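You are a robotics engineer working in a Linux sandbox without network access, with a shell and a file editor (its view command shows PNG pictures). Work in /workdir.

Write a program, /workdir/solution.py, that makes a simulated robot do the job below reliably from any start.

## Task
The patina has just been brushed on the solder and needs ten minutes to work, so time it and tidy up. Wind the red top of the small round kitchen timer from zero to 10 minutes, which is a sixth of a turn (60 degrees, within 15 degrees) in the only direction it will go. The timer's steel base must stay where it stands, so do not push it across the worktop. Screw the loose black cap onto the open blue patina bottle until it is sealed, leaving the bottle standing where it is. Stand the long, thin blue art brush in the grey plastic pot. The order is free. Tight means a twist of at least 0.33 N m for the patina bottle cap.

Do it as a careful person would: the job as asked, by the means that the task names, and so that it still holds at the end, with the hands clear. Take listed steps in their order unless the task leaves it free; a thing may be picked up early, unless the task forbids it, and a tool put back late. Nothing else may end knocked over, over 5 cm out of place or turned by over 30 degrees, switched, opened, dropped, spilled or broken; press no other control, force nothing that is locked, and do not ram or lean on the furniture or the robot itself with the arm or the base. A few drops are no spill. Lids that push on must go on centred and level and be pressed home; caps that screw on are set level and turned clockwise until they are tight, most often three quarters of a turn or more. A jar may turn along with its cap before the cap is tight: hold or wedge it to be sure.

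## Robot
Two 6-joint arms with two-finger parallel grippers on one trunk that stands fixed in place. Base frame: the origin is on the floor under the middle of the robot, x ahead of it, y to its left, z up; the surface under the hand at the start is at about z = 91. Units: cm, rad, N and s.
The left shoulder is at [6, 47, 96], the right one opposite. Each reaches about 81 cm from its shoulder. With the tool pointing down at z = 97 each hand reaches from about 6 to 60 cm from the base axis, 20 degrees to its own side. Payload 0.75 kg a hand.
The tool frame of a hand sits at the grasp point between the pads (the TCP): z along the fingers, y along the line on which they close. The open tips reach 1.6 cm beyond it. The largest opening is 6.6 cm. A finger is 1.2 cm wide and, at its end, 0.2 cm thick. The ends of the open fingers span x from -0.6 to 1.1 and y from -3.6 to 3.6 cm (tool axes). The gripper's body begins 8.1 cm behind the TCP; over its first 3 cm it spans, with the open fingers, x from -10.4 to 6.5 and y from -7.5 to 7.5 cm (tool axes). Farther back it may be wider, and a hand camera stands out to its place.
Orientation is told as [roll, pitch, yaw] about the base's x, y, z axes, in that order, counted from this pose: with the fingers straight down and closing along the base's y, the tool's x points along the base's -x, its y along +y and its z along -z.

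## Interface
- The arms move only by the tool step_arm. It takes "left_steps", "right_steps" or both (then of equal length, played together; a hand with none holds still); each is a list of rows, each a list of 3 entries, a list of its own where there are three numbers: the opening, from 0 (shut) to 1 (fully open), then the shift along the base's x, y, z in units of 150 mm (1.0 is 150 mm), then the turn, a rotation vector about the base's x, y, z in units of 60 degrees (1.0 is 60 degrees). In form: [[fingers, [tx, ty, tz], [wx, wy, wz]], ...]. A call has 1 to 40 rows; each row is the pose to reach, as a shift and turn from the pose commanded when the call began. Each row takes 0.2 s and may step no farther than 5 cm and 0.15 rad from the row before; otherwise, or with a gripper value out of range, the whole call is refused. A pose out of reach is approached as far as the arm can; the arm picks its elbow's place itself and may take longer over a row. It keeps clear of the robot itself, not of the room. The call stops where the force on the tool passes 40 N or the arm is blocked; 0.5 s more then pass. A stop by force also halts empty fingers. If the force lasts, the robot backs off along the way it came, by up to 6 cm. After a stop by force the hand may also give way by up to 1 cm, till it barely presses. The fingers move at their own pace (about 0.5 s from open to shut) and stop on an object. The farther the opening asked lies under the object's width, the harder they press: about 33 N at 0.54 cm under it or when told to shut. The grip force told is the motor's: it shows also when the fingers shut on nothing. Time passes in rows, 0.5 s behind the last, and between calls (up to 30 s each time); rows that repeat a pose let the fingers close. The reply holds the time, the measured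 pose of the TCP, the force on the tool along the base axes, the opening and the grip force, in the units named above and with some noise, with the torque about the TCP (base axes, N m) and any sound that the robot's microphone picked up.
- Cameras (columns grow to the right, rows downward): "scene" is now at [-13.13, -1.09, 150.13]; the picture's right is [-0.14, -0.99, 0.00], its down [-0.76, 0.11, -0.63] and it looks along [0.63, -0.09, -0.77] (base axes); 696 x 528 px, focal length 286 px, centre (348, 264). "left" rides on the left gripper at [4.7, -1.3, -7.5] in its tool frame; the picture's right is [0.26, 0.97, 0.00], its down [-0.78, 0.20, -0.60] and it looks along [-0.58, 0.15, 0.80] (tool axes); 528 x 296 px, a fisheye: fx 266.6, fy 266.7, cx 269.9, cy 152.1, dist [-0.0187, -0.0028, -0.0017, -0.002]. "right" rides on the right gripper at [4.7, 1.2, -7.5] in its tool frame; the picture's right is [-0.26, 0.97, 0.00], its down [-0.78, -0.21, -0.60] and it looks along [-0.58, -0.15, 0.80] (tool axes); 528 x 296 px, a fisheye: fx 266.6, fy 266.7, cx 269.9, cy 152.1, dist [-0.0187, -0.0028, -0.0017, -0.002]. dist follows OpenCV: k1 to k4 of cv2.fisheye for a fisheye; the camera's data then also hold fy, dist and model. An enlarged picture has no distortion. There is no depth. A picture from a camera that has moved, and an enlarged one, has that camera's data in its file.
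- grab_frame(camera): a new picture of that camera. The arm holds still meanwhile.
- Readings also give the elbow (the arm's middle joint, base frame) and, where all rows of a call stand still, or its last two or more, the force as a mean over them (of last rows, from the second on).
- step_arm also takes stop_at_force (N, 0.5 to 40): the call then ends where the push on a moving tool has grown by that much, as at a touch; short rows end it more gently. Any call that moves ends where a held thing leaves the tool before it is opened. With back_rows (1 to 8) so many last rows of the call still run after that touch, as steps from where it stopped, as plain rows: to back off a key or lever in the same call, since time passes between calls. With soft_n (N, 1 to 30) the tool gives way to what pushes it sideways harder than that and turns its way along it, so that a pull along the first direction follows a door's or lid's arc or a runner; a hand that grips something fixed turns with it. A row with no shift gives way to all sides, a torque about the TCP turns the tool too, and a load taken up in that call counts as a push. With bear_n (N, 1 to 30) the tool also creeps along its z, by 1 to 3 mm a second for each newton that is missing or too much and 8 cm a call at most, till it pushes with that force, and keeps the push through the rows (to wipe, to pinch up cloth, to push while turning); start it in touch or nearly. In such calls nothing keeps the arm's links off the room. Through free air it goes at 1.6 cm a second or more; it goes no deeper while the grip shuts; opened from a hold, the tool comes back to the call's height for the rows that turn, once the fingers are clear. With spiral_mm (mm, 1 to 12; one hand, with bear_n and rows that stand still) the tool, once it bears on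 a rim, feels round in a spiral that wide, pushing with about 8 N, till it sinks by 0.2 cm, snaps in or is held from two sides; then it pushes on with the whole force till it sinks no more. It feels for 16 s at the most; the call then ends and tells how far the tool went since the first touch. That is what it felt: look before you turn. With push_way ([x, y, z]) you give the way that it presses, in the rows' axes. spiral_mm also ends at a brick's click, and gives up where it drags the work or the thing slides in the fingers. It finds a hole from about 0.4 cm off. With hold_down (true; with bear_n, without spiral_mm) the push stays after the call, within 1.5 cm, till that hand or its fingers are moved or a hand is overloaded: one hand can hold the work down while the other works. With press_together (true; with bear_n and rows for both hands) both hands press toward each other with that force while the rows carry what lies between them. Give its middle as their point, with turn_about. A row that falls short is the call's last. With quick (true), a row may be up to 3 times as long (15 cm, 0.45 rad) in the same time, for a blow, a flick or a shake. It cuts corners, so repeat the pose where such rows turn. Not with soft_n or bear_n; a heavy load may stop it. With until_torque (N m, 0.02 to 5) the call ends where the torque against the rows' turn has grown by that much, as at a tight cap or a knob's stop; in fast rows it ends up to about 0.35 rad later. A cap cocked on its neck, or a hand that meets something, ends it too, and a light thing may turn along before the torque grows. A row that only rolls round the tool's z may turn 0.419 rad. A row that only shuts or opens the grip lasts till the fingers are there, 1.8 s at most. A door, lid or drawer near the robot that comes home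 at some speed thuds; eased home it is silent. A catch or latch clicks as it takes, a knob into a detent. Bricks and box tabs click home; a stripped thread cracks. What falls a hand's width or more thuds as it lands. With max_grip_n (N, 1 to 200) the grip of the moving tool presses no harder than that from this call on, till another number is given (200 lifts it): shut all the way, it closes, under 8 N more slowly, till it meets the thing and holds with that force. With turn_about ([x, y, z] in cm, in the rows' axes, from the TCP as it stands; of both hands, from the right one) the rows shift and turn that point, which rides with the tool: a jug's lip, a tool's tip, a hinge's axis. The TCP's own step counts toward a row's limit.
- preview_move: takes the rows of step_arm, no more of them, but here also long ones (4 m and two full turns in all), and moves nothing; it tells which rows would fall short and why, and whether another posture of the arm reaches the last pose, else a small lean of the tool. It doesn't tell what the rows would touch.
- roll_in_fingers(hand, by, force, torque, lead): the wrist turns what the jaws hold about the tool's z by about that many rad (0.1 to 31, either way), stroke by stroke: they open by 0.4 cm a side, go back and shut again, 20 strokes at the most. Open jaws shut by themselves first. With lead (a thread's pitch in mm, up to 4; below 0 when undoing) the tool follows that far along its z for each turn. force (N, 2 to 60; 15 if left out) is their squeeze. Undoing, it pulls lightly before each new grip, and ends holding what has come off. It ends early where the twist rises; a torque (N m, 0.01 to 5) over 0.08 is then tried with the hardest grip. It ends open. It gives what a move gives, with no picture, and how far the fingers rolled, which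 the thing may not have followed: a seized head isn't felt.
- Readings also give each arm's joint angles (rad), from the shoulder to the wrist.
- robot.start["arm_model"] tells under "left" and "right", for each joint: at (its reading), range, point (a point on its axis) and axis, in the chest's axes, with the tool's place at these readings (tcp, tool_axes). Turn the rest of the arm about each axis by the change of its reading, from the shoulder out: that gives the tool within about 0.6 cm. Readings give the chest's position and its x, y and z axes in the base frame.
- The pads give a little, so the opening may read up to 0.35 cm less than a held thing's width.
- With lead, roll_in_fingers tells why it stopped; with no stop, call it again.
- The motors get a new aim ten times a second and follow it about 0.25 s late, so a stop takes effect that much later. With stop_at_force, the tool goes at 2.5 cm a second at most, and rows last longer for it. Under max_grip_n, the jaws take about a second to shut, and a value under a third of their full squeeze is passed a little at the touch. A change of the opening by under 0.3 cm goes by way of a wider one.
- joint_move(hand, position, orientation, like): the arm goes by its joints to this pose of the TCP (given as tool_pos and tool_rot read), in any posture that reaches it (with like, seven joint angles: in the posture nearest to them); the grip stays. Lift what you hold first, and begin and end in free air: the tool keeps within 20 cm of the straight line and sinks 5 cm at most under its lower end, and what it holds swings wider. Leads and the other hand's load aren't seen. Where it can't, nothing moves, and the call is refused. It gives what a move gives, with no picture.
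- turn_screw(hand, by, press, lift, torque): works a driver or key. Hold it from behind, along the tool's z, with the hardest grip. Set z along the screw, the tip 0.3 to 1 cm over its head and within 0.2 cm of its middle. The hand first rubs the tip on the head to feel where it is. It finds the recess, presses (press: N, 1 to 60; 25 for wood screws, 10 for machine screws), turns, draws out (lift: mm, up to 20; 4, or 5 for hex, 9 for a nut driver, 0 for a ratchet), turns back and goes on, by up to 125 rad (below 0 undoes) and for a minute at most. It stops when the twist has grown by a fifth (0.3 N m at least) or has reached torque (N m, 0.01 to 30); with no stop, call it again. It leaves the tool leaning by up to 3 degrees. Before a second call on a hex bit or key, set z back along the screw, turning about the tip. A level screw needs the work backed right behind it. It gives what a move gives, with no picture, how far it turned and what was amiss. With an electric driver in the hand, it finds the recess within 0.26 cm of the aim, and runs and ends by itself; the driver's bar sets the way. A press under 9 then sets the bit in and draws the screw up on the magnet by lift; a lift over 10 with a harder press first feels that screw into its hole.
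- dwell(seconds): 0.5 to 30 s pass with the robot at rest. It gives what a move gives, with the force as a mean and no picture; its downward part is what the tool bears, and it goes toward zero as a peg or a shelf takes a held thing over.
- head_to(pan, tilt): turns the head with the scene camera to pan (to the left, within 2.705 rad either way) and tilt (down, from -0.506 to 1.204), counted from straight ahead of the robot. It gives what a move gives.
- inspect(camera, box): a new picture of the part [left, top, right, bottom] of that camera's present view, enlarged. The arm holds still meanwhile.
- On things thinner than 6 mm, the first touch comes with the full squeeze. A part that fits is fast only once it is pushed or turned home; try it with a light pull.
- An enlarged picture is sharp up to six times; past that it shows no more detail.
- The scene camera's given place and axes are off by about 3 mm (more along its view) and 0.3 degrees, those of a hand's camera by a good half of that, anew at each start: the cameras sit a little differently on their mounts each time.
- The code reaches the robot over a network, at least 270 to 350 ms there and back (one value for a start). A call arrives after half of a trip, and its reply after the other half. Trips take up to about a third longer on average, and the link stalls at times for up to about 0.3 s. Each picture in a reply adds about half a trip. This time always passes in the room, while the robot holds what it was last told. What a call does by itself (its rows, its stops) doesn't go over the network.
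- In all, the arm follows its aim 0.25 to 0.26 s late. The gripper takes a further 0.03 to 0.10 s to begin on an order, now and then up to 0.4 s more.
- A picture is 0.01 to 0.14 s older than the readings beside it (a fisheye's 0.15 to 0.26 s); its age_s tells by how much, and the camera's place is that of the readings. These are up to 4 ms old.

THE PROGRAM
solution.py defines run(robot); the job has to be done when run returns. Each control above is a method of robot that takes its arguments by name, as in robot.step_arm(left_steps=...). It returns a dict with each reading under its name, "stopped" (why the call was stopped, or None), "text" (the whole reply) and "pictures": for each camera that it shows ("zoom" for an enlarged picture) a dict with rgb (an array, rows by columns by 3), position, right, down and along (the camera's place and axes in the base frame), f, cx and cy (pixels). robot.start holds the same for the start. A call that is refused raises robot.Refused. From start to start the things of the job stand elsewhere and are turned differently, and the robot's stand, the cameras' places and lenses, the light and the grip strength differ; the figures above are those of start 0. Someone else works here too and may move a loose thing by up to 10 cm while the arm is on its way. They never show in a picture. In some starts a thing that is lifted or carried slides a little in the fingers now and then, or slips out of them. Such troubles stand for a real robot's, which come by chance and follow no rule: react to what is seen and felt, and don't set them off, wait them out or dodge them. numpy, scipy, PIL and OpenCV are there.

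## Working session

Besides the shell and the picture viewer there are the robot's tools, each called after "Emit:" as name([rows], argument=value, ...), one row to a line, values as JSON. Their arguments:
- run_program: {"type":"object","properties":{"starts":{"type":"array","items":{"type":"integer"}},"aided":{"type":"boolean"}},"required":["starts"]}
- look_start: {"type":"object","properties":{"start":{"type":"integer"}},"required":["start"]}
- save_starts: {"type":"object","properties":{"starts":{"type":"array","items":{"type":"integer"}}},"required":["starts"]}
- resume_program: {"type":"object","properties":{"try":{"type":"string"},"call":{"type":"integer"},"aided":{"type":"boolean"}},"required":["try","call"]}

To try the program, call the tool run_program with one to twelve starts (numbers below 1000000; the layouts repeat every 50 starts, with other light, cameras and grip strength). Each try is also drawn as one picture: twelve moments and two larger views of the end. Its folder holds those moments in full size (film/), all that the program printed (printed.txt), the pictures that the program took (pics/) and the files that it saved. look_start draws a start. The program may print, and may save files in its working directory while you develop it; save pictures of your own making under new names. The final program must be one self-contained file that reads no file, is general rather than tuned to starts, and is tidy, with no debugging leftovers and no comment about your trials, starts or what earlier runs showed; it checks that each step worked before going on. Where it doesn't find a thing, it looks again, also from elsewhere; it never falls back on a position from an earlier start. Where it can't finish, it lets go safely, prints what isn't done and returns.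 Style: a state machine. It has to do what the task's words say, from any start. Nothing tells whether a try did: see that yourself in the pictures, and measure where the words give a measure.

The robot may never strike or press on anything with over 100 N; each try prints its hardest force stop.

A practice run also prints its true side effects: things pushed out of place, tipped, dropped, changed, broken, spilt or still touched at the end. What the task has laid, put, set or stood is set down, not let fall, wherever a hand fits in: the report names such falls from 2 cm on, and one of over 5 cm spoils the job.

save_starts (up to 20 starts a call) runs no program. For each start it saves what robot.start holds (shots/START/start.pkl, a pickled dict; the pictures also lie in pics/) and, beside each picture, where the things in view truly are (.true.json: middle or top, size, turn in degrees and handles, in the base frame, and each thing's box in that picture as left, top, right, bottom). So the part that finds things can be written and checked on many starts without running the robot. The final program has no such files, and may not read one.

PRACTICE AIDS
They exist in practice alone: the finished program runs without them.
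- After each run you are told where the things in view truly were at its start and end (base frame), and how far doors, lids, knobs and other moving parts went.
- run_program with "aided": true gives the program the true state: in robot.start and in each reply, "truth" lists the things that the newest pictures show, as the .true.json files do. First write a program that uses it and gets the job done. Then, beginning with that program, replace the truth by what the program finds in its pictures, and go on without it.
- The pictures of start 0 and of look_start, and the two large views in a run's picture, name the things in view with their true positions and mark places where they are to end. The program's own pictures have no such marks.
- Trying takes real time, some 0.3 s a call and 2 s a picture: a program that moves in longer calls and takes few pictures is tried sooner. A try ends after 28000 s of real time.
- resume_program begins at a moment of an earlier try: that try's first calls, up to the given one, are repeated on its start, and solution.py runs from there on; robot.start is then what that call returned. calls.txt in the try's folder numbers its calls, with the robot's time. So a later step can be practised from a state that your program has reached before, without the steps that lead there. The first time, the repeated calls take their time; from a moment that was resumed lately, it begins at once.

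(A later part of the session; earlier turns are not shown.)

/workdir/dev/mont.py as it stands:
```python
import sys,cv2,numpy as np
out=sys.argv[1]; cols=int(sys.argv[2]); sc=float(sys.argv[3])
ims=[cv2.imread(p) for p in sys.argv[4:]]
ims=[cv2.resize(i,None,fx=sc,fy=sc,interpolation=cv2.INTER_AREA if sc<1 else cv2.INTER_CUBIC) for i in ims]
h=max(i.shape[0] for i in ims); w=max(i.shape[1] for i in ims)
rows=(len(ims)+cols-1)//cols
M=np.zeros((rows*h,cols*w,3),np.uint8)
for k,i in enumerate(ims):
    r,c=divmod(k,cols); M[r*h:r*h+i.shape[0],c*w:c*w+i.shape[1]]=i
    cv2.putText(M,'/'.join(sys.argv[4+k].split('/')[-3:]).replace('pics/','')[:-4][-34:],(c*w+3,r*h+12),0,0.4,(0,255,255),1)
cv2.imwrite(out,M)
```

View /workdir/pics/m1.png

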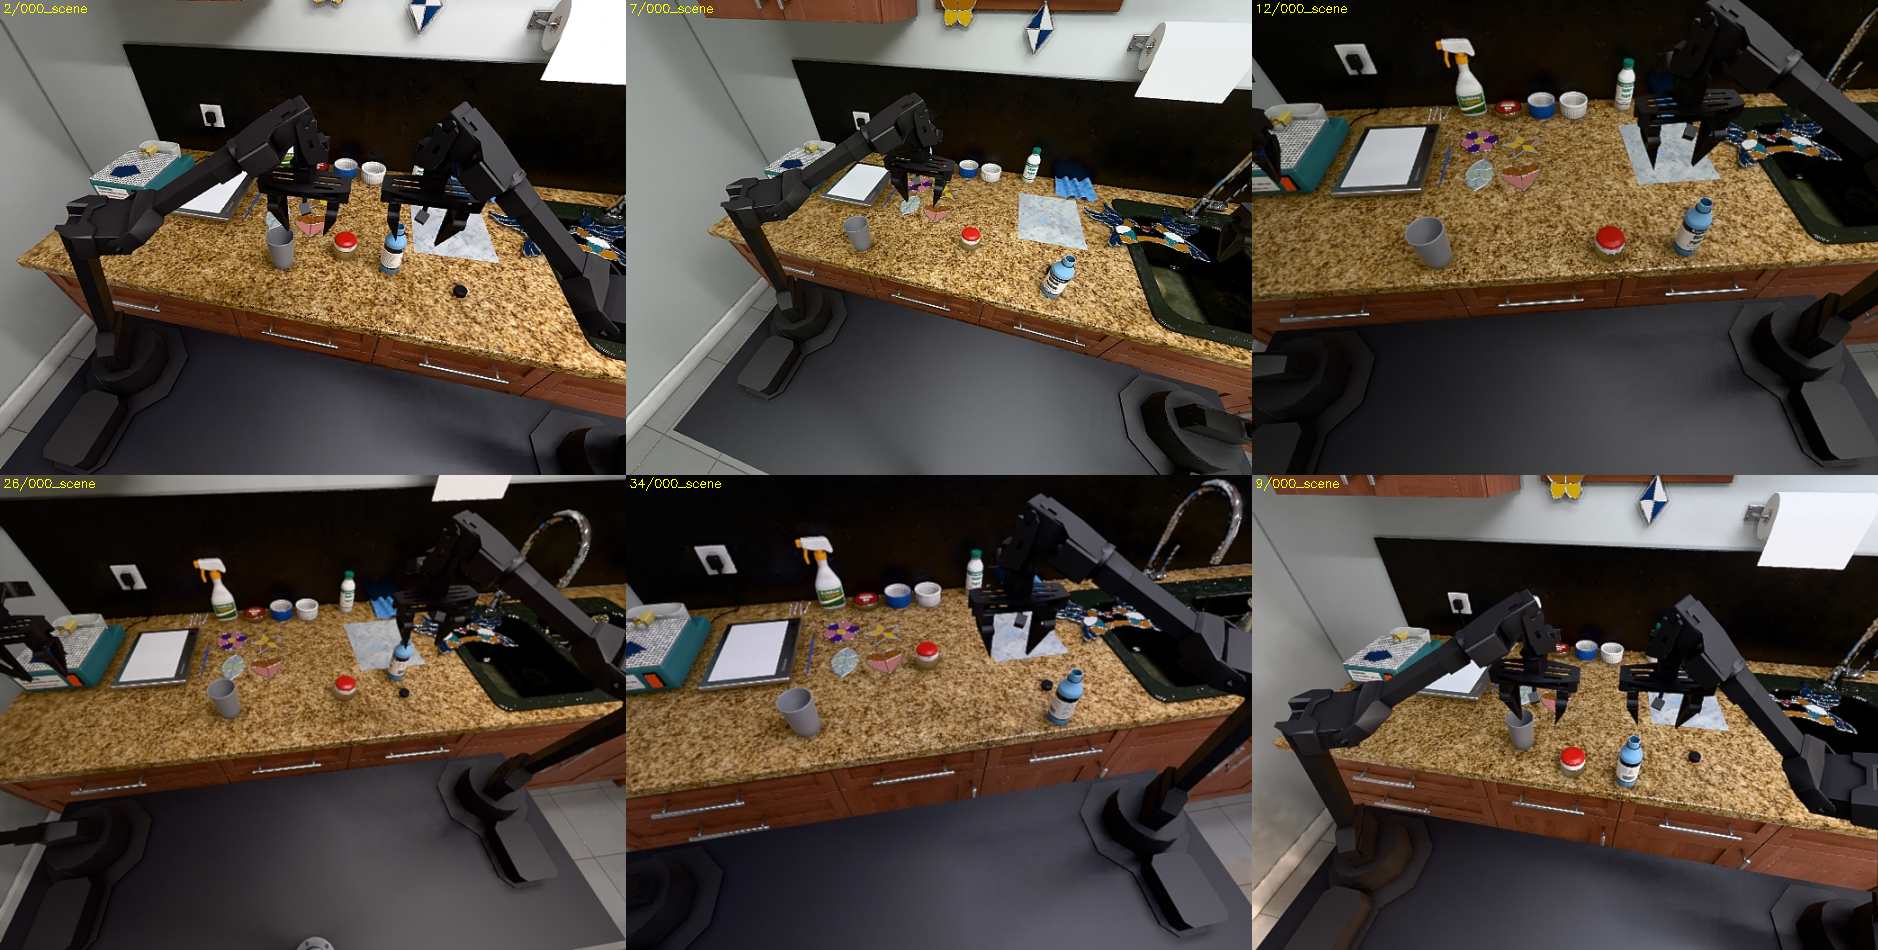

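```bash
cd /workdir; cat > solution.py <<'E'
import numpy as np, pickle, time, os
from scipy.spatial.transform import Rotation as Rot

def proj(p,P):
    d=np.array(P,float)-p['position']
    z=d@p['along']
    return np.array([p['cx']+p['f']*(d@p['right'])/z,p['cy']+p['f']*(d@p['down'])/z])
def run(robot):
    print(os.getcwd(), os.listdir('.'), os.cpu_count(), dir(robot))
    s=robot.start
    print(s['truth'])
    T={t['name']:t for t in s['truth'] if 'centre' in t} if isinstance(s['truth'],list) else None
    dl=np.array([25,55,120])-s['left_tool_pos']; dr=np.array([25,-55,120])-s['right_tool_pos']
    r=robot.inspect(camera='scene',box=[300,90,474,222])
    print({k:v for k,v in r['pictures']['zoom'].items() if k!='rgb'}, r['pictures']['zoom']['rgb'].shape, r['text'])
    r=robot.inspect(camera='right',box=[150,100,330,280])
    print({k:v for k,v in r['pictures']['zoom'].items() if k!='rgb'}, r['pictures']['zoom']['rgb'].shape, r['text'])
    r=robot.inspect(camera='right',box=[0,0,528,296])
    print({k:v for k,v in r['pictures']['zoom'].items() if k!='rgb'}, r['pictures']['zoom']['rgb'].shape, r['text'])
    n=14
    t0=time.time()
    r=robot.step_arm(left_steps=[[1,list(dl*(i+1)/n/15),[0,0,0]] for i in range(n)],right_steps=[[1,list(dr*(i+1)/n/15),[0,0,0]] for i in range(n)])
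    print(time.time()-t0,r['text'],list(r['pictures']),list(r))
    r=robot.head_to(pan=0,tilt=0.8); print(r['text'],list(r['pictures']))
    t0=time.time()
    r=robot.grab_frame(camera='scene'); p=r['pictures']['scene']
    print(time.time()-t0,r['text'])
    for n,P,w in (('timer',[36.9,5,94],40),('bottle',[50.2,-22.7,98],50),('cap',[42,-30,92],30),('brush',[68,33.5,91.5],50),('pot',[44.2,29.3,96],50)):
        u,v=proj(p,P)
        t0=time.time()
        r=robot.inspect(camera='scene',box=[int(u-w),int(v-w*.75),int(u+w),int(v+w*.75)])
        print(n,time.time()-t0,{k:v for k,v in r['pictures']['zoom'].items() if k!='rgb'}, r['pictures']['zoom']['rgb'].shape)
E
```

```text
(no output)
```

Emit:
run_program(starts=[0], aided=true)

```text
start 0: the program ran to its end; ended at 10 s after 11 calls; force stops 0; side effects: none; picture: runs/004_start0/film.png
truly, at the start (base frame, cm): timer dial middle [36.9, 5.0, 95.8], turned to 0.0 degrees (shut 0.0, open 355.0); patina bottle middle [50.2, -22.7, 98.4], turned -128.0 degrees; patina brush middle [68.0, 33.5, 91.5], turned -2.0 degrees; brush pot top [44.2, 29.3, 91.4], turned -25.0 degrees; kitchen timer middle [36.9, 5.0, 92.7], turned 146.0 degrees; brush pot middle [44.2, 29.3, 96.0], turned -25.0 degrees; patina bottle cap middle [42.0, -30.0, 91.8], turned -90.0 degrees; heart suncatcher middle [59.3, 12.0, 91.2], turned -82.0 degrees; leaf suncatcher middle [61.9, 23.4, 91.2], turned -96.0 degrees; supply unit drawer middle [51.4, 8.0, 78.8], slid to 0.0 (shut 0.0, open 47.5)
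truly, at the end (base frame, cm): timer dial middle [36.9, 5.0, 95.8], turned to 0.0 degrees (shut 0.0, open 355.0); patina bottle middle [50.2, -22.7, 98.4], turned -128.0 degrees; patina brush middle [68.0, 33.5, 91.5], turned -2.0 degrees; brush pot top [44.2, 29.3, 91.4], turned -25.0 degrees; kitchen timer middle [36.9, 5.0, 92.7], turned 146.0 degrees; brush pot middle [44.2, 29.3, 96.0], turned -25.0 degrees; patina bottle cap middle [42.0, -30.0, 91.8], turned -90.0 degrees; grinder switch middle [55.9, 69.4, 95.7], turned to -7.0 degrees (shut -7.0, open 7.0)
truly, parts that move: timer dial turns from 0 (shut) to 355 (open) degrees: 0 at the start, 0 to 0 on the way, 0 at the end; supply unit drawer slides from 0 (shut) to 475 (open) mm: 0 at the start, 0 to 0 on the way, 0 at the end; grinder switch turns from -7 (shut) to 7 (open) degrees: -7 at the start, -7 to -7 on the way, -7 at the end
ft_grip_force', 'left_joint angles', 'left_elbow', 'right_tool_pos', 'right_tool_rot', 'right_ft_force', 'right_moment', 'right_gripper_width', 'right_grip_force', 'right_joint angles', 'right_elbow', "left joints allow a turn about the tool's z of", "right joints allow a turn about the tool's z of", 'chest position', 'chest axes', 'head pan, tilt', 'truth', 'pictures']
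t: 6.5
left_tool_pos: [24.82, 55.43, 120.41]
left_tool_rot: [-0.011, -0.004, 0.002]
left_ft_force: [-6.4, -4.5, -12.8]
left_moment: [0.2, -0.24, 0.05]
left_gripper_width: 6.59
left_grip_force: 0.0
left_joint angles: [-0.431, -0.382, 0.0, 1.456, 0.01, 2.072, -0.426]
left_elbow: [0.59, 44.55, 126.03]
right_tool_pos: [24.83, -55.32, 120.56]
right_tool_rot: [0.008, -0.004, 0.002]
right_ft_force: [-5.8, 4.7, -11.5]
right_moment: [-0.23, -0.33, -0.09]
right_gripper_width: 6.61
right_grip_force: 0.1
right_joint angles: [-0.426, -0.382, 0.0, 1.45, 0.01, 2.075, -0.422]
right_elbow: [0.85, -44.61, 126.03]
chest position: [-0.0, 0.0, 95.99]
chest axes: [[1.0, 0.0, 0.0], [0.0, 1.0, 0.0], [0.0, 0.0, 1.0]]
head pan, tilt: [0.0, 0.801] []
0.8550422191619873 taken
timer 0.6440989971160889 {'position': array([-12.64,  -0.  , 150.78]), 'right': array([ 1.e-04, -1.e+00,  0.e+00]), 'down': array([-0.7181,  0.    , -0.6959]), 'along': array([ 0.6959,  0.    , -0.7181]), 'f': 2490.4, 'cx': 522.0, 'cy': 142.2, 'age_s': 0.04} (528, 696, 3)
bottle 0.6275503635406494 {'position': array([-12.64,  -0.  , 150.78]), 'right': array([ 1.e-04, -1.e+00,  0.e+00]), 'down': array([-0.7181,  0.    , -0.6959]), 'along': array([ 0.6959,  0.    , -0.7181]), 'f': 1992.3, 'cx': -201.8, 'cy': 469.3, 'age_s': 0.025} (528, 696, 3)
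cap 0.59871506690979 {'position': array([-12.64,  -0.  , 150.78]), 'right': array([ 1.e-04, -1.e+00,  0.e+00]), 'down': array([-0.7181,  0.    , -0.6959]), 'along': array([ 0.6959,  0.    , -0.7181]), 'f': 3320.6, 'cx': -893.2, 'cy': 200.2, 'age_s': 0.031} (528, 696, 3)
brush 0.7473921775817871 {'position': array([-12.64,  -0.  , 150.78]), 'right': array([ 1.e-04, -1.e+00,  0.e+00]), 'down': array([-0.7181,  0.    , -0.6959]), 'along': array([ 0.6959,  0.    , -0.7181]), 'f': 1992.3, 'cx': 1030.1, 'cy': 601.6, 'age_s': 0.049} (528, 696, 3)
pot 0.6338100433349609 {'position': array([-12.64,  -0.  , 150.78]), 'right': array([ 1.e-04, -1.e+00,  0.e+00]), 'down': array([-0.7181,  0.    , -0.6959]), 'along': array([ 0.6959,  0.    , -0.7181]), 'f': 1992.3, 'cx': 1092.7, 'cy': 337.1, 'age_s': 0.021} (528, 696, 3)
```

```bash
cd /workdir; ls -R runs/004_start0; head -c 5500 runs/004_start0/printed.txt; cat runs/004_start0/calls.txt | cut -c1-200; python3 dev/mont.py pics/m1.png 3 0.9 runs/004_start0/pics/*zoom.png runs/004_start0/pics/*6_scene.png
```

```text
runs/004_start0:
calls.txt
film
film.png
pics
printed.txt
solution.py

runs/004_start0/film:
00_0s.png
01_0s.png
02_5s.png
03_5s.png
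04_5s.png
05_5s.png
06_7s.png
07_7s.png
08_7s.png
09_7s.png
10_10s.png
11_10s.png

runs/004_start0/pics:
000_left.json
000_left.png
000_right.json
000_right.png
000_scene.json
000_scene.png
001_zoom.json
001_zoom.png
002_zoom.json
002_zoom.png
003_zoom.json
003_zoom.png
007_scene.json
007_scene.png
008_zoom.json
008_zoom.png
009_zoom.json
009_zoom.png
010_zoom.json
010_zoom.png
011_zoom.json
011_zoom.png
012_zoom.json
012_zoom.png
/workdir/runs/004_start0 ['.link', 'solution.py', 'printed.txt', 'pics'] 2 ['Refused', '__class__', '__delattr__', '__dict__', '__dir__', '__doc__', '__eq__', '__firstlineno__', '__format__', '__ge__', '__getattr__', '__getattribute__', '__getstate__', '__gt__', '__hash__', '__init__', '__init_subclass__', '__le__', '__lt__', '__module__', '__ne__', '__new__', '__reduce__', '__reduce_ex__', '__repr__', '__setattr__', '__sizeof__', '__static_attributes__', '__str__', '__subclasshook__', '__weakref__', '_answer', '_n', 'start']
[{'name': 'timer dial', 'centre': [36.9, 5.0, 95.8], 'moves': 'turns', 'axis': [0.0, 0.0, -1.0], 'pivot': [36.9, 5.0, 94.9], 'now': 0.0, 'shut_open': [0.0, 355.0]}, {'name': 'patina bottle', 'centre': [50.2, -22.7, 98.4], 'size': [5.2, 5.2, 14.8], 'yaw': -128.0, 'tilt': 0, 'foot_top_z': [91.0, 105.8]}, {'name': 'patina brush', 'centre': [68.0, 33.5, 91.5], 'size': [22.5, 0.9, 1.0], 'yaw': -2.0, 'tilt': 0, 'foot_top_z': [91.0, 92.0]}, {'name': 'brush pot', 'top': [44.2, 29.3, 91.4], 'size': [3.9, 3.9], 'yaw': -25.0}, {'name': 'kitchen timer', 'centre': [36.9, 5.0, 92.7], 'size': [6.2, 6.2, 3.4], 'yaw': 146.0, 'tilt': 0, 'foot_top_z': [91.0, 94.4]}, {'name': 'brush pot', 'centre': [44.2, 29.3, 96.0], 'size': [7.4, 7.2, 10.0], 'yaw': -25.0, 'tilt': 0, 'foot_top_z': [91.0, 101.0]}, {'name': 'patina bottle cap', 'centre': [42.0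, -30.0, 91.8], 'size': [3.1, 3.1, 1.6], 'yaw': -90.0, 'tilt': 0, 'foot_top_z': [91.0, 92.6]}, {'name': 'heart suncatcher', 'centre': [59.3, 12.0, 91.2], 'size': [11.0, 10.7, 0.5], 'yaw': -82.0, 'tilt': 0, 'foot_top_z': [91.0, 91.5]}, {'name': 'leaf suncatcher', 'centre': [61.9, 23.4, 91.2], 'size': [7.8, 14.4, 0.5], 'yaw': -96.0, 'tilt': 0, 'foot_top_z': [91.0, 91.5]}, {'name': 'supply unit drawer', 'centre': [51.4, 8.0, 78.8], 'handles': [[26.7, 8.0, 80.4]], 'moves': 'slides', 'axis': [-1.0, 0.0, 0.0], 'now': 0.0, 'shut_open': [0.0, 47.5]}]
{'position': array([-13.13,  -1.09, 150.13]), 'right': array([-0.1433, -0.9897,  0.    ]), 'down': array([-0.7647,  0.1107, -0.6347]), 'along': array([ 0.6282, -0.0909, -0.7727]), 'f': 1145.0, 'cx': 192.0, 'cy': 696.0, 'age_s': 0.047} (528, 696, 3) 4.00 times; it has an f, cx and cy of its own
{'position': array([ 22.26,  -9.47, 124.06]), 'right': array([ 0.2539,  0.9672, -0.0085]), 'down': array([ 0.7781, -0.199 ,  0.5958]), 'along': array([ 0.5745, -0.1579, -0.8031]), 'f': 672.0, 'cx': 359.1, 'cy': 144.1, 'age_s': 0.161} (528, 528, 3) 2.52 times; it has an f, cx and cy of its own
{'position': array([ 22.25,  -9.47, 124.06]), 'right': array([ 0.2539,  0.9672, -0.0085]), 'down': array([ 0.7781, -0.199 ,  0.5958]), 'along': array([ 0.5745, -0.158 , -0.8031]), 'f': 123.1, 'cx': 263.8, 'cy': 263.8, 'age_s': 0.156} (528, 528, 3) 0.46 times; it has an f, cx and cy of its own
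1.98567795753479 t: 5.1
left_tool_pos: [24.81, 55.25, 120.35]
left_tool_rot: [-0.01, -0.002, -0.002]
left_ft_force: [-7.1, -3.6, -13.6]
left_moment: [0.17, -0.31, 0.1]
left_gripper_width: 6.59
left_grip_force: 0.1
left_joint angles: [-0.422, -0.386, 0.0, 1.461, 0.01, 2.07, -0.421]
left_elbow: [0.6, 44.71, 126.28]
right_tool_pos: [24.8, -55.19, 120.52]
right_tool_rot: [0.008, -0.004, 0.004]
right_ft_force: [-7.3, 3.6, -12.3]
right_moment: [-0.14, -0.42, -0.06]
right_gripper_width: 6.61
right_grip_force: 0.0
right_joint angles: [-0.419, -0.384, 0.0, 1.452, 0.01, 2.075, -0.419]
right_elbow: [0.89, -44.63, 125.95]
left joints allow a turn about the tool's z of: [2.618, -3.491]
right joints allow a turn about the tool's z of: [3.491, -2.618]
chest position: [-0.0, 0.0, 95.99]
chest axes: [[1.0, 0.0, 0.0], [0.0, 1.0, 0.0], [0.0, 0.0, 1.0]]
head pan, tilt: [-0.143, 0.883] [] ['stopped', 'text', 't', 'left_tool_pos', 'left_tool_rot', 'left_ft_force', 'left_moment', 'left_gripper_width', 'left_grip_force', 'left_joint angles', 'left_elbow', 'right_tool_pos', 'right_tool_rot', 'right_ft_force', 'right_moment', 'right_gripper_width', 'right_grip_force', 'right_joint angles', 'right_elbow', "left joints allow a turn about the tool's z of", "right joints allow a turn about the tool's z of", 'chest position', 'chest axes', 'head pan, tilt', 'truth', 'pictures']
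t: 6.5
left_tool_pos: [24.82, 55.43, 120.41]
left_tool_rot: [-0.011, -0.004, 0.002]
left_ft_force: [-6.4, -4.5, -12.8]
left_moment: [0.2, -0.24, 0.05]
left_gripper_width: 6.59
left_grip_force: 0.0
left_joint angles: [-0.431, -0.382, 0.0, 1.456, 0.01, 2.072, -0.426]
left_elbow: [0.59, 44.55, 126.03]
right_tool_pos: [24.83, -55.32, 120.56]
right_tool_rot: [0.008, -0.004, 0.002]
right_ft_force: [-5.8, 4.7, -11.5]
right_moment: [-0.23, -0.33, -0.09]
right_gripper_width: 6.61
right_grip_force: 0.1
right_joint angles: [-0.426, -0.382, 0.0, 1.45, 0.01, 2.075, -0.422]
right_elbow: [0.85, -44.61, 126.03]
chest position: [-0.0, 0.0, 95.99]
chest axes: [[1.0, 0.0, 0.0], [0.0, 1.0, 0.0], [0.0, 0.0, 1.0]]
head pan, tilt: [0.0, 0.801] []
0.8550422191619873 taken
timer 0.6440989971160889 {'position': array([-12.64,  -0.  , 150.78]), 'right': array([ 1.e-04, -1.e+00,  0.e+00]), 'down': array([-0.7181,  0.    , -0.6959]), 'along': array([ 0.6959,  0.    , -0.7181]), 'f': 2490.4, 'cx': 522.0, 'cy': 142.2, 'age_s': 0.04} (528, 696, 3)
bottle 0.6275503635406494 {'position': array([-12.64,  -0.  , 150.78]), 'right': array([ 1.e-04, -1.e+00,  0.e+00]), 'down': array([-0.7181,  0.    , -0.6959]), 'along': array([ 0.6959,  0.    , -0.7181]), 'f': 1992.3, 'cx': -201.8, 'cy': 469.3, 'age_s': 0.025} (528, 696, 3)
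cap 0.59871506690979 {'p1 0.2 s inspect
2 0.7 s inspect
3 1.2 s inspect
4 5.1 s step_arm
5 6.5 s head_to
6 6.9 s grab_frame
7 7.4 s inspect
8 7.9 s inspect
9 8.5 s inspect
10 9.0 s inspect
11 9.5 s inspect[ WARN:0@0.074] global loadsave.cpp:275 findDecoder imread_('runs/004_start0/pics/*6_scene.png'): can't open/read file: check file path/integrity
Traceback (most recent call last):
  File "/workdir/dev/mont.py", line 4, in <module>
    ims=[cv2.resize(i,None,fx=sc,fy=sc,interpolation=cv2.INTER_AREA if sc<1 else cv2.INTER_CUBIC) for i in ims]
         ~~~~~~~~~~^^^^^^^^^^^^^^^^^^^^^^^^^^^^^^^^^^^^^^^^^^^^^^^^^^^^^^^^^^^^^^^^^^^^^^^^^^^^^^
cv2.error: OpenCV(4.12.0) /io/opencv/modules/imgproc/src/resize.cpp:4208: error: (-215:Assertion failed) !ssize.empty() in function 'resize'
```

```bash
cd /workdir; python3 dev/mont.py pics/m1.png 3 0.9 runs/004_start0/pics/*zoom.png runs/004_start0/pics/*7_scene.png
```

```text
(no output)
```

View /workdir/pics/m1.png

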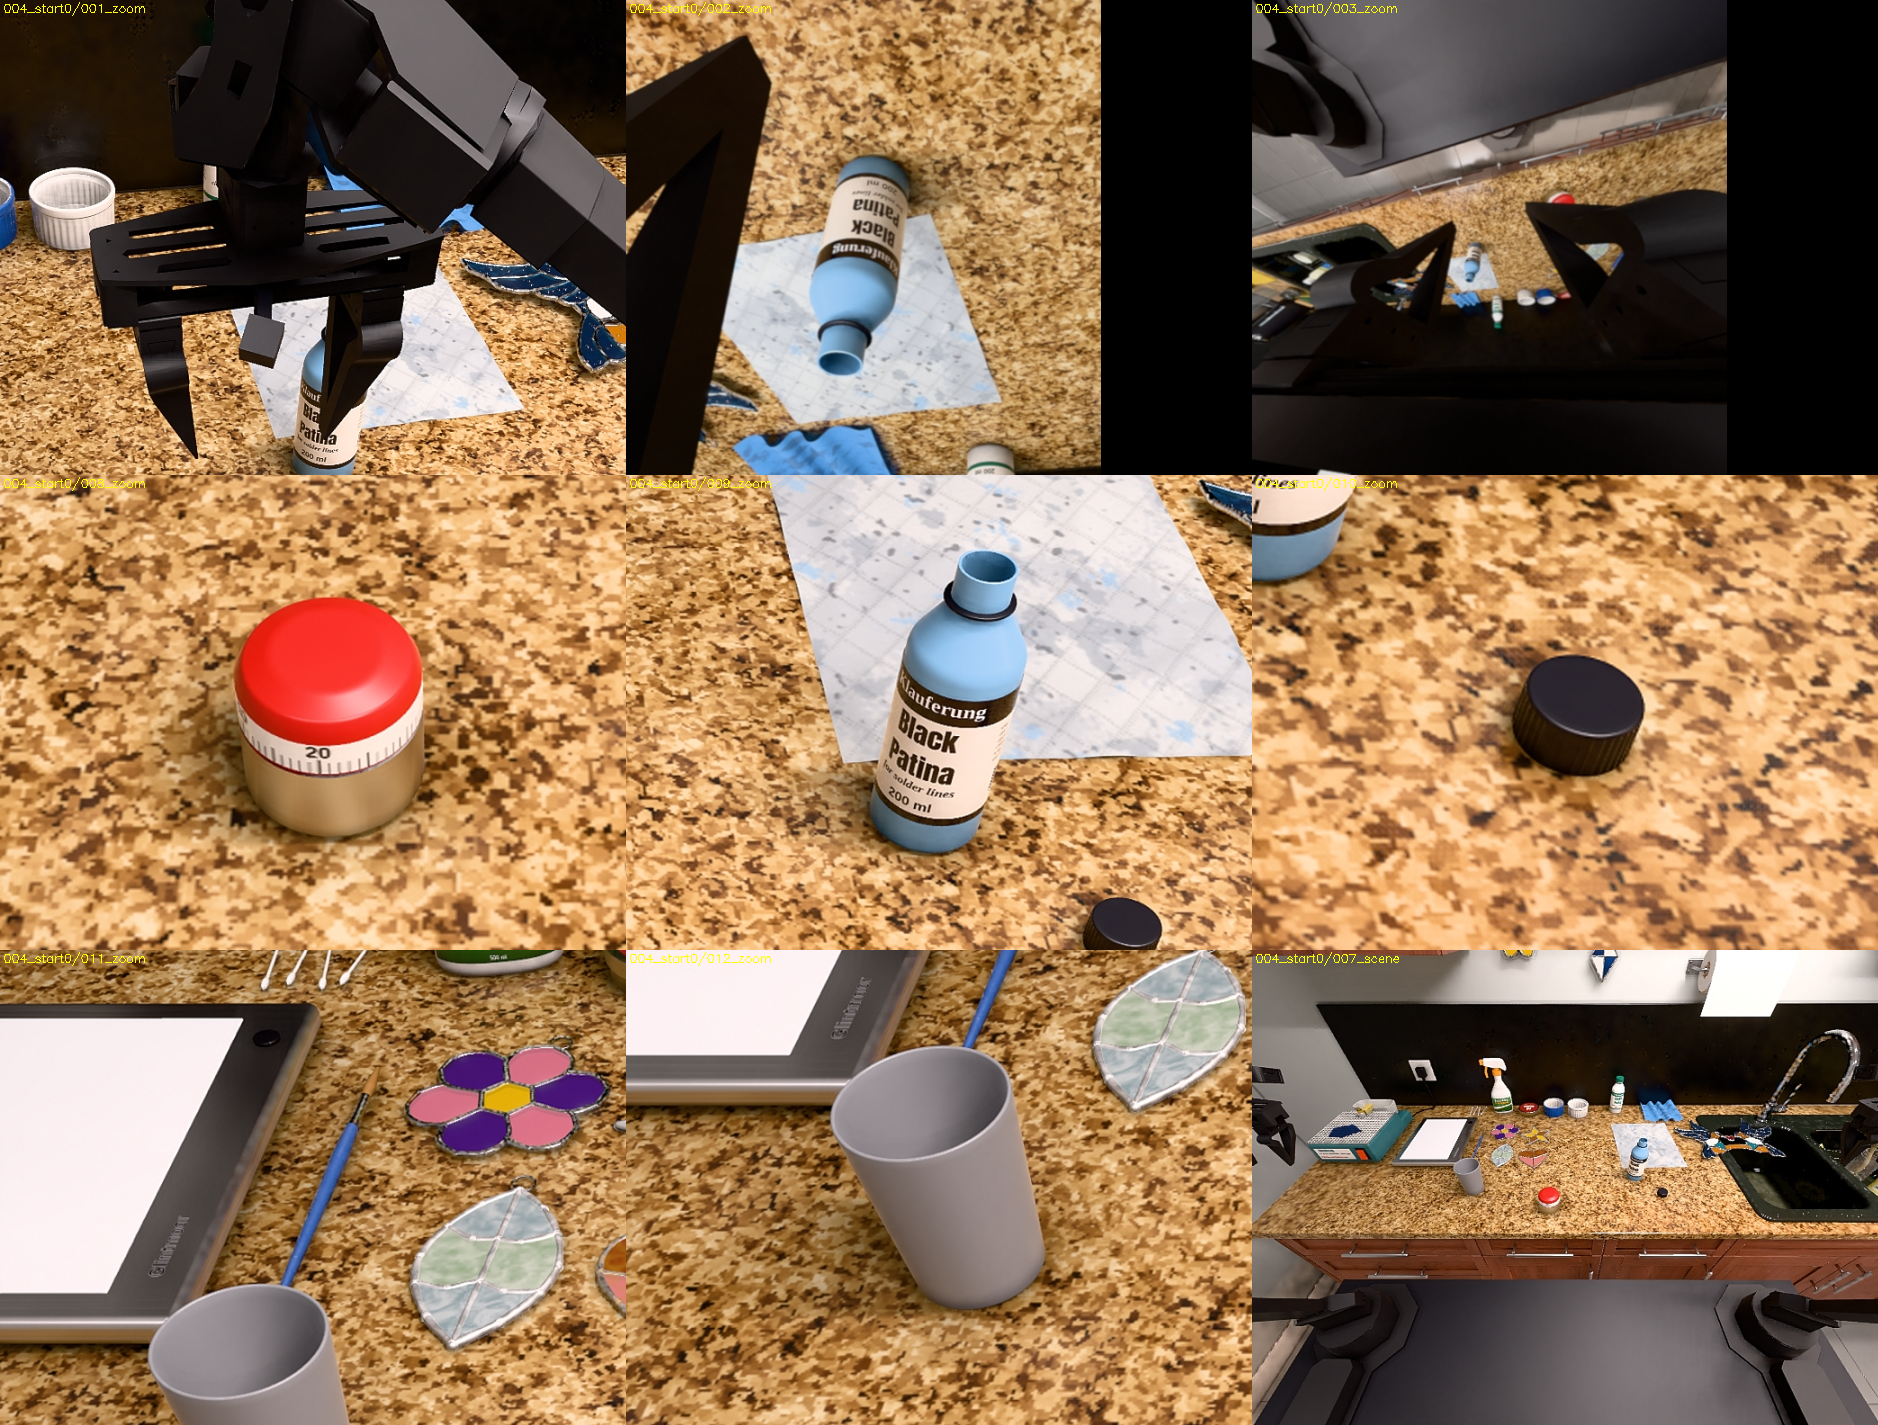

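```bash
cd /workdir; python3 - <<'E'
import pickle,numpy as np
np.set_printoptions(precision=4,suppress=True,linewidth=200)
from scipy.spatial.transform import Rotation as Rot
R0=np.diag([-1,1,-1.])
for h in ('left','right'):
    A=[];B=[];L=[]
    for s in range(40):
        st=pickle.load(open(f'shots/{s}/start.pkl','rb'))
        R=Rot.from_euler('xyz',st[h+'_tool_rot']).as_matrix()@R0
        p=st['pictures'][h]
        A.append(R.T@(p['position']-st[h+'_tool_pos'])); B.append(R.T@np.c_[p['right'],p['down'],p['along']])
        m=st['arm_model'][h]; P=np.array(m['point'])
        L.append([np.linalg.norm(P[3]-P[1]),np.linalg.norm(P[5]-P[3]),np.linalg.norm(np.array(m['tcp'])-P[5]),*P[1],p['f'],p['cx'],p['cy']])
    print(h,np.mean(A,0),np.std(A,0));print(np.mean(B,0),np.std(B,0).max(), Rot.from_matrix(np.mean(B,0)).as_rotvec()); print(np.mean(L,0),np.std(L,0))
    for s in (0,1,7,12):
        m=pickle.load(open(f'shots/{s}/start.pkl','rb'))['arm_model'][h];P=np.array(m['point'])
        u=P[3]-P[1]; f=P[5]-P[3]; t=np.array(m['tcp'])-P[5]
        el=lambda v:np.arctan2(v[2],v[:2]@f[:2]/np.hypot(*f[:2]))
        q=m['at']
        print(np.array(q),'az',np.arctan2(f[1],f[0]),'up+q1',el(u)+q[1],'fore+q1+q3',el(f)+q[1]+q[3],'tool',el(t)+q[1]+q[3]+q[5])
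E
```

```text
left [ 4.7145 -1.2378 -7.6053] [0.0395 0.04   0.0181]
[[ 0.2563 -0.7758 -0.5766]
 [ 0.9666  0.2057  0.1528]
 [ 0.0001 -0.5966  0.8026]] 0.001183732269486355 [-0.5436 -0.4184  1.264 ]
[ 30.5853  29.9988  19.9739   6.      47.       0.     266.6    269.9    152.1   ] [0.0027 0.0031 0.0044 0.     0.     0.     0.     0.     0.    ]
[ 1.0482  0.3772  0.      0.6807 -0.0002  2.0961  1.0469] az -1.0484230394699947 up+q1 1.374886310578927 fore+q1+q3 1.570785262390072 tool 1.5708986761133474
[0.87   0.173  0.     0.9899 0.003  1.9904 0.8692] az -0.8699679352834113 up+q1 1.3749062623880195 fore+q1+q3 1.5707615263376233 tool 1.5709906961926396
[ 0.8655  0.1257  0.      1.0538 -0.0037  1.9733  0.8629] az -0.8658076823679713 up+q1 1.3748515493166562 fore+q1+q3 1.5707628184753453 tool 1.5713590639520774
[ 0.0019 -0.3341  0.      1.5743 -0.0018  1.9085  0.0021] az -0.0021149069631067764 up+q1 1.3748416967431658 fore+q1+q3 1.5712564298964213 tool 1.5714430391982759
right [ 4.7079  1.2531 -7.5899] [0.0309 0.0272 0.0166]
[[-0.2559 -0.7759 -0.5766]
 [ 0.9667 -0.2054 -0.1527]
 [ 0.0001 -0.5965  0.8026]] 0.0012773141739903522 [-0.448  -0.5821  1.7592]
[ 30.5855  29.9999  19.9729   6.     -47.       0.     266.6    269.9    152.1   ] [0.0026 0.0042 0.0038 0.     0.     0.     0.     0.     0.    ]
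[1.047  0.3395 0.     0.74   0.0003 2.0717 1.0442] az 1.047102445129602 up+q1 1.3750611570565954 fore+q1+q3 1.5706332511222052 tool 1.5707783497098262
[1.0547 0.4819 0.     0.5039 0.0018 2.1681 1.0535] az 1.054922711774688 up+q1 1.374758766259883 fore+q1+q3 1.5708062642896405 tool 1.5708543332838123
[ 0.     -0.3353  0.      1.5839 -0.0019  1.9015  0.0019] az 0.0 up+q1 1.3749166231323913 fore+q1+q3 1.5707821395318677 tool 1.5713418266084367
[ 0.8573  0.01    0.      1.2011 -0.0007  1.9396  0.8545] az 0.8572259101645342 up+q1 1.374852322778819 fore+q1+q3 1.570786365679305 tool 1.57091756879895
```

```bash
cd /workdir; mkdir -p src; cat > src/geo.py <<'E'
import cv2
import numpy as np
from scipy.optimize import least_squares
from scipy.spatial.transform import Rotation

# ---------------------------------------------------------------- geometry

TABLE_Z = 91.0
EX, EY, EZ = np.eye(3)
DOWN = np.diag([-1.0, 1.0, -1.0])
SIDE = {"left": 1.0, "right": -1.0}
OTHER = {"left": "right", "right": "left"}
FULL_OPENING = 6.6

UPPER_ARM, FOREARM, HAND_LENGTH = 30.585, 30.0, 19.973
UPPER_ARM_ELEVATION = 1.3749
JOINT_LOW = np.array([-3.054, -1.815, 0.035, -3.054, -1.832, -3.054])
JOINT_HIGH = np.array([3.054, 1.221, 3.106, 3.054, 2.199, 3.054])


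def turn(vector):
    return Rotation.from_rotvec(np.asarray(vector, float)).as_matrix()


def rotvec(matrix):
    return Rotation.from_matrix(matrix).as_rotvec()


def unit(vector):
    return np.asarray(vector, float) / np.linalg.norm(vector)


def heading(angle):
    return np.array([np.cos(angle), np.sin(angle), 0.0])


def wrap(angle):
    return (angle + np.pi) % (2 * np.pi) - np.pi


def above(xy, height):
    return np.array([xy[0], xy[1], TABLE_Z + height])


def rot_x(a):
    c, s = np.cos(a), np.sin(a)
    return np.array([[1, 0, 0], [0, c, -s], [0, s, c]])


def rot_y(a):
    c, s = np.cos(a), np.sin(a)
    return np.array([[c, 0, s], [0, 1, 0], [-s, 0, c]])


def rot_z(a):
    c, s = np.cos(a), np.sin(a)
    return np.array([[c, -s, 0], [s, c, 0], [0, 0, 1]])


def tool_axes(yaw, tilt=0.0):
    """Fingers closing level, leaning from straight down by tilt toward the heading yaw."""
    return rot_z(yaw) @ rot_y(-tilt) @ DOWN


class Pose:
    """A rigid transform: position p and axes R."""

    def __init__(self, p, R):
        self.p, self.R = np.array(p, float), np.array(R, float)

    def __matmul__(self, other):
        return Pose(self.p + self.R @ other.p, self.R @ other.R)

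    def __call__(self, points):
        return np.asarray(points, float) @ self.R.T + self.p

    def inv(self):
        return Pose(-self.R.T @ self.p, self.R.T)

    def shifted(self, vector):
        return Pose(self.p + vector, self.R)

    def toward(self, other, share):
        return Pose(self.p + share * (other.p - self.p),
                    turn(share * rotvec(other.R @ self.R.T)) @ self.R)

    def gap(self, other):
        return np.linalg.norm(other.p - self.p), np.linalg.norm(rotvec(other.R @ self.R.T))


CAMERA_MOUNT = {"left": Pose([4.71, -1.245, -7.6], turn([-0.5436, -0.4184, 1.2640])),
                "right": Pose([4.71, 1.245, -7.6], turn([-0.4480, -0.5821, 1.7592]))}
FLANGE = rot_y(-np.pi / 2) @ DOWN


def shoulder(hand):
    return np.array([6.0, 47.0 * SIDE[hand], 96.0])


def bearing(hand, point):
    """Heading from the hand's shoulder to a point."""
    origin = shoulder(hand)
    return np.arctan2(point[1] - origin[1], point[0] - origin[0])


def arm_points(hand, q):
    """Elbow, wrist and tool pose at the joint angles q."""
    s = -SIDE[hand]
    waist = rot_z(s * q[0])
    elbow = shoulder(hand) + UPPER_ARM * (waist @ rot_y(q[1] - UPPER_ARM_ELEVATION))[:, 0]
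    forearm = waist @ rot_y(q[1] + q[2] - np.pi / 2)
    wrist = elbow + FOREARM * forearm[:, 0]
    axes = forearm @ rot_x(s * q[3]) @ rot_y(q[4]) @ rot_x(s * q[5]) @ FLANGE
    return elbow, wrist, Pose(wrist + HAND_LENGTH * axes[:, 2], axes)


def postures(hand, pose):
    """The two sets of joint angles (wrist flipped or not) for a pose; none if it is too far."""
    s = -SIDE[hand]
    w = pose.p - HAND_LENGTH * pose.R[:, 2] - shoulder(hand)
    reach = np.linalg.norm(w)
    if not 5.0 < reach < UPPER_ARM + FOREARM:
        return []
    azimuth = np.arctan2(w[1], w[0])
    elevation = np.arcsin(w[2] / reach)
    at_shoulder = np.arccos((UPPER_ARM ** 2 + reach ** 2 - FOREARM ** 2) / (2 * UPPER_ARM * reach))
    at_wrist = np.arccos((FOREARM ** 2 + reach ** 2 - UPPER_ARM ** 2) / (2 * FOREARM * reach))
    q1 = UPPER_ARM_ELEVATION - elevation - at_shoulder
    q2 = np.pi / 2 - q1 - elevation + at_wrist
    m = (rot_z(azimuth) @ rot_y(at_wrist - elevation)).T @ pose.R @ FLANGE.T
    bend = np.arccos(np.clip(m[0, 0], -1, 1))
    roll, spin = np.arctan2(m[1, 0], -m[2, 0]), np.arctan2(m[0, 1], m[0, 2])
    return [np.array([s * azimuth, q1, q2, s * roll, bend, s * spin]),
            np.array([s * azimuth, q1, q2, s * wrap(roll + np.pi), -bend, s * wrap(spin + np.pi)])]


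def joint_margin(q):
    return min(np.min(q - JOINT_LOW), np.min(JOINT_HIGH - q))

E
cat > dev/exp1.py <<'E'
import sys,pickle
sys.path.insert(0,'/workdir/src')
from geo import *
np.set_printoptions(precision=2,suppress=True,linewidth=200)
class B:
    def __init__(s,robot): s.r=robot; s.s=robot.start; s.grip={'left':1,'right':1}
    def pose(s,h): return Pose(s.s[h+'_tool_pos'],Rotation.from_euler('xyz',s.s[h+'_tool_rot']).as_matrix()@DOWN)
    def go(s,goals,**kw):
        n=1
        for h,g in goals.items():
            d,a=s.pose(h).gap(g); n=max(n,int(np.ceil(d/3.5)),int(np.ceil(a/.13)))
        args={}
        for h,g in goals.items():
            c=s.pose(h); d=g.p-c.p; w=rotvec(g.R@c.R.T)
            args[h+'_steps']=[[s.grip[h],(d*(i+1)/n/15).tolist(),(w*(i+1)/n/(np.pi/3)).tolist()] for i in range(n)]
        s.s=s.r.step_arm(**args,**kw)
        for h,g in goals.items():
            c=s.pose(h); q=np.delete(s.s[h+'_joint angles'],2)
            print(h,s.s['t'],'goal',g.p,'err',c.p-g.p,np.degrees(rotvec(c.R@g.R.T)),'F',s.s[h+'_ft_force'],s.s[h+'_moment'],s.s['stopped'],'fk',np.array(arm_points(h,q)[2].gap(c)),'ik',np.abs(postures(h,c)[0]-q).max().round(3))
def proj(p,P):
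    d=np.array(P,float)-p['position']
    z=d@p['along']
    return np.array([p['cx']+p['f']*(d@p['right'])/z,p['cy']+p['f']*(d@p['down'])/z])
def run(robot):
    b=B(robot); D={'map':[],'hand':[],'truth':robot.start['truth']}
    b.go({h:Pose([25,55*SIDE[h],120],DOWN) for h in SIDE})
    robot.head_to(pan=0,tilt=0.8)
    p=robot.grab_frame(camera='scene')['pictures']['scene']; D['scene']=p
    for P in ([42,30,91],[42,0,91],[42,-28,91],[68,33,91]):
        u,v=proj(p,P); w=80
        D['map'].append(robot.inspect(camera='scene',box=[int(u-w),int(v-w*.75),int(u+w),int(v+w*.75)])['pictures']['zoom'])
    def look(h):
        f=robot.grab_frame(camera=h)
        z=robot.inspect(camera=h,box=[130,0,410,280])['pictures']['zoom']
        D['hand'].append((h,{k:v for k,v in b.s.items() if k!='pictures'},f['pictures'][h],z))
    for h,P,yaw,tilt in (('right',[40,-34,115],0,0),('right',[40,-34,104],0,0),('right',[40,-34,104],0,0),('right',[40,-34,104],0,0),('right',[40,-34,104],.8,0),('right',[40,-34,104],-.8,0),('right',[40,-34,114],0,0),('right',[50,-22.7,112],0,0),('right',[37,5,112],0.5,0),('right',[37,5,102],0.5,0),('right',[37,5,112],0.5,0),('right',[25,-55,120],0,0),
        ('left',[45,33,115],0,0),('left',[64,33,102],0,0.3),('left',[64,33,96],0,0.3),('left',[50,33,115],0,0.3),('left',[37,5,115],0,0),('left',[37,5,102],-.5,0)):
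        b.go({h:Pose(P,tool_axes(yaw,tilt))}); look(h)
    for i in range(12):
        c=b.pose('left')
        d=[[.1,0,0],[0,.1,0],[0,0,.1]][i//4]
        b.s=robot.step_arm(left_steps=[[1,[x/15*2 for x in d],[0,0,0]]]); print(b.s['t'],b.pose('left').p-c.p,b.s['left_ft_force'])
    for i in range(3):
        b.s=robot.dwell(seconds=1); print(b.s['t'],b.pose('left').p,b.s['left_ft_force'])
    for g in (.5,0):
        b.s=robot.step_arm(left_steps=[[g,[0,0,0],[0,0,0]]],right_steps=[[g,[0,0,0],[0,0,0]]]); look('left'); look('right'); print(b.s['left_gripper_width'],b.s['left_grip_force'])
    pickle.dump(D,open('data.pkl','wb'))
E
cp dev/exp1.py solution.py
```

```text
(no output)
```

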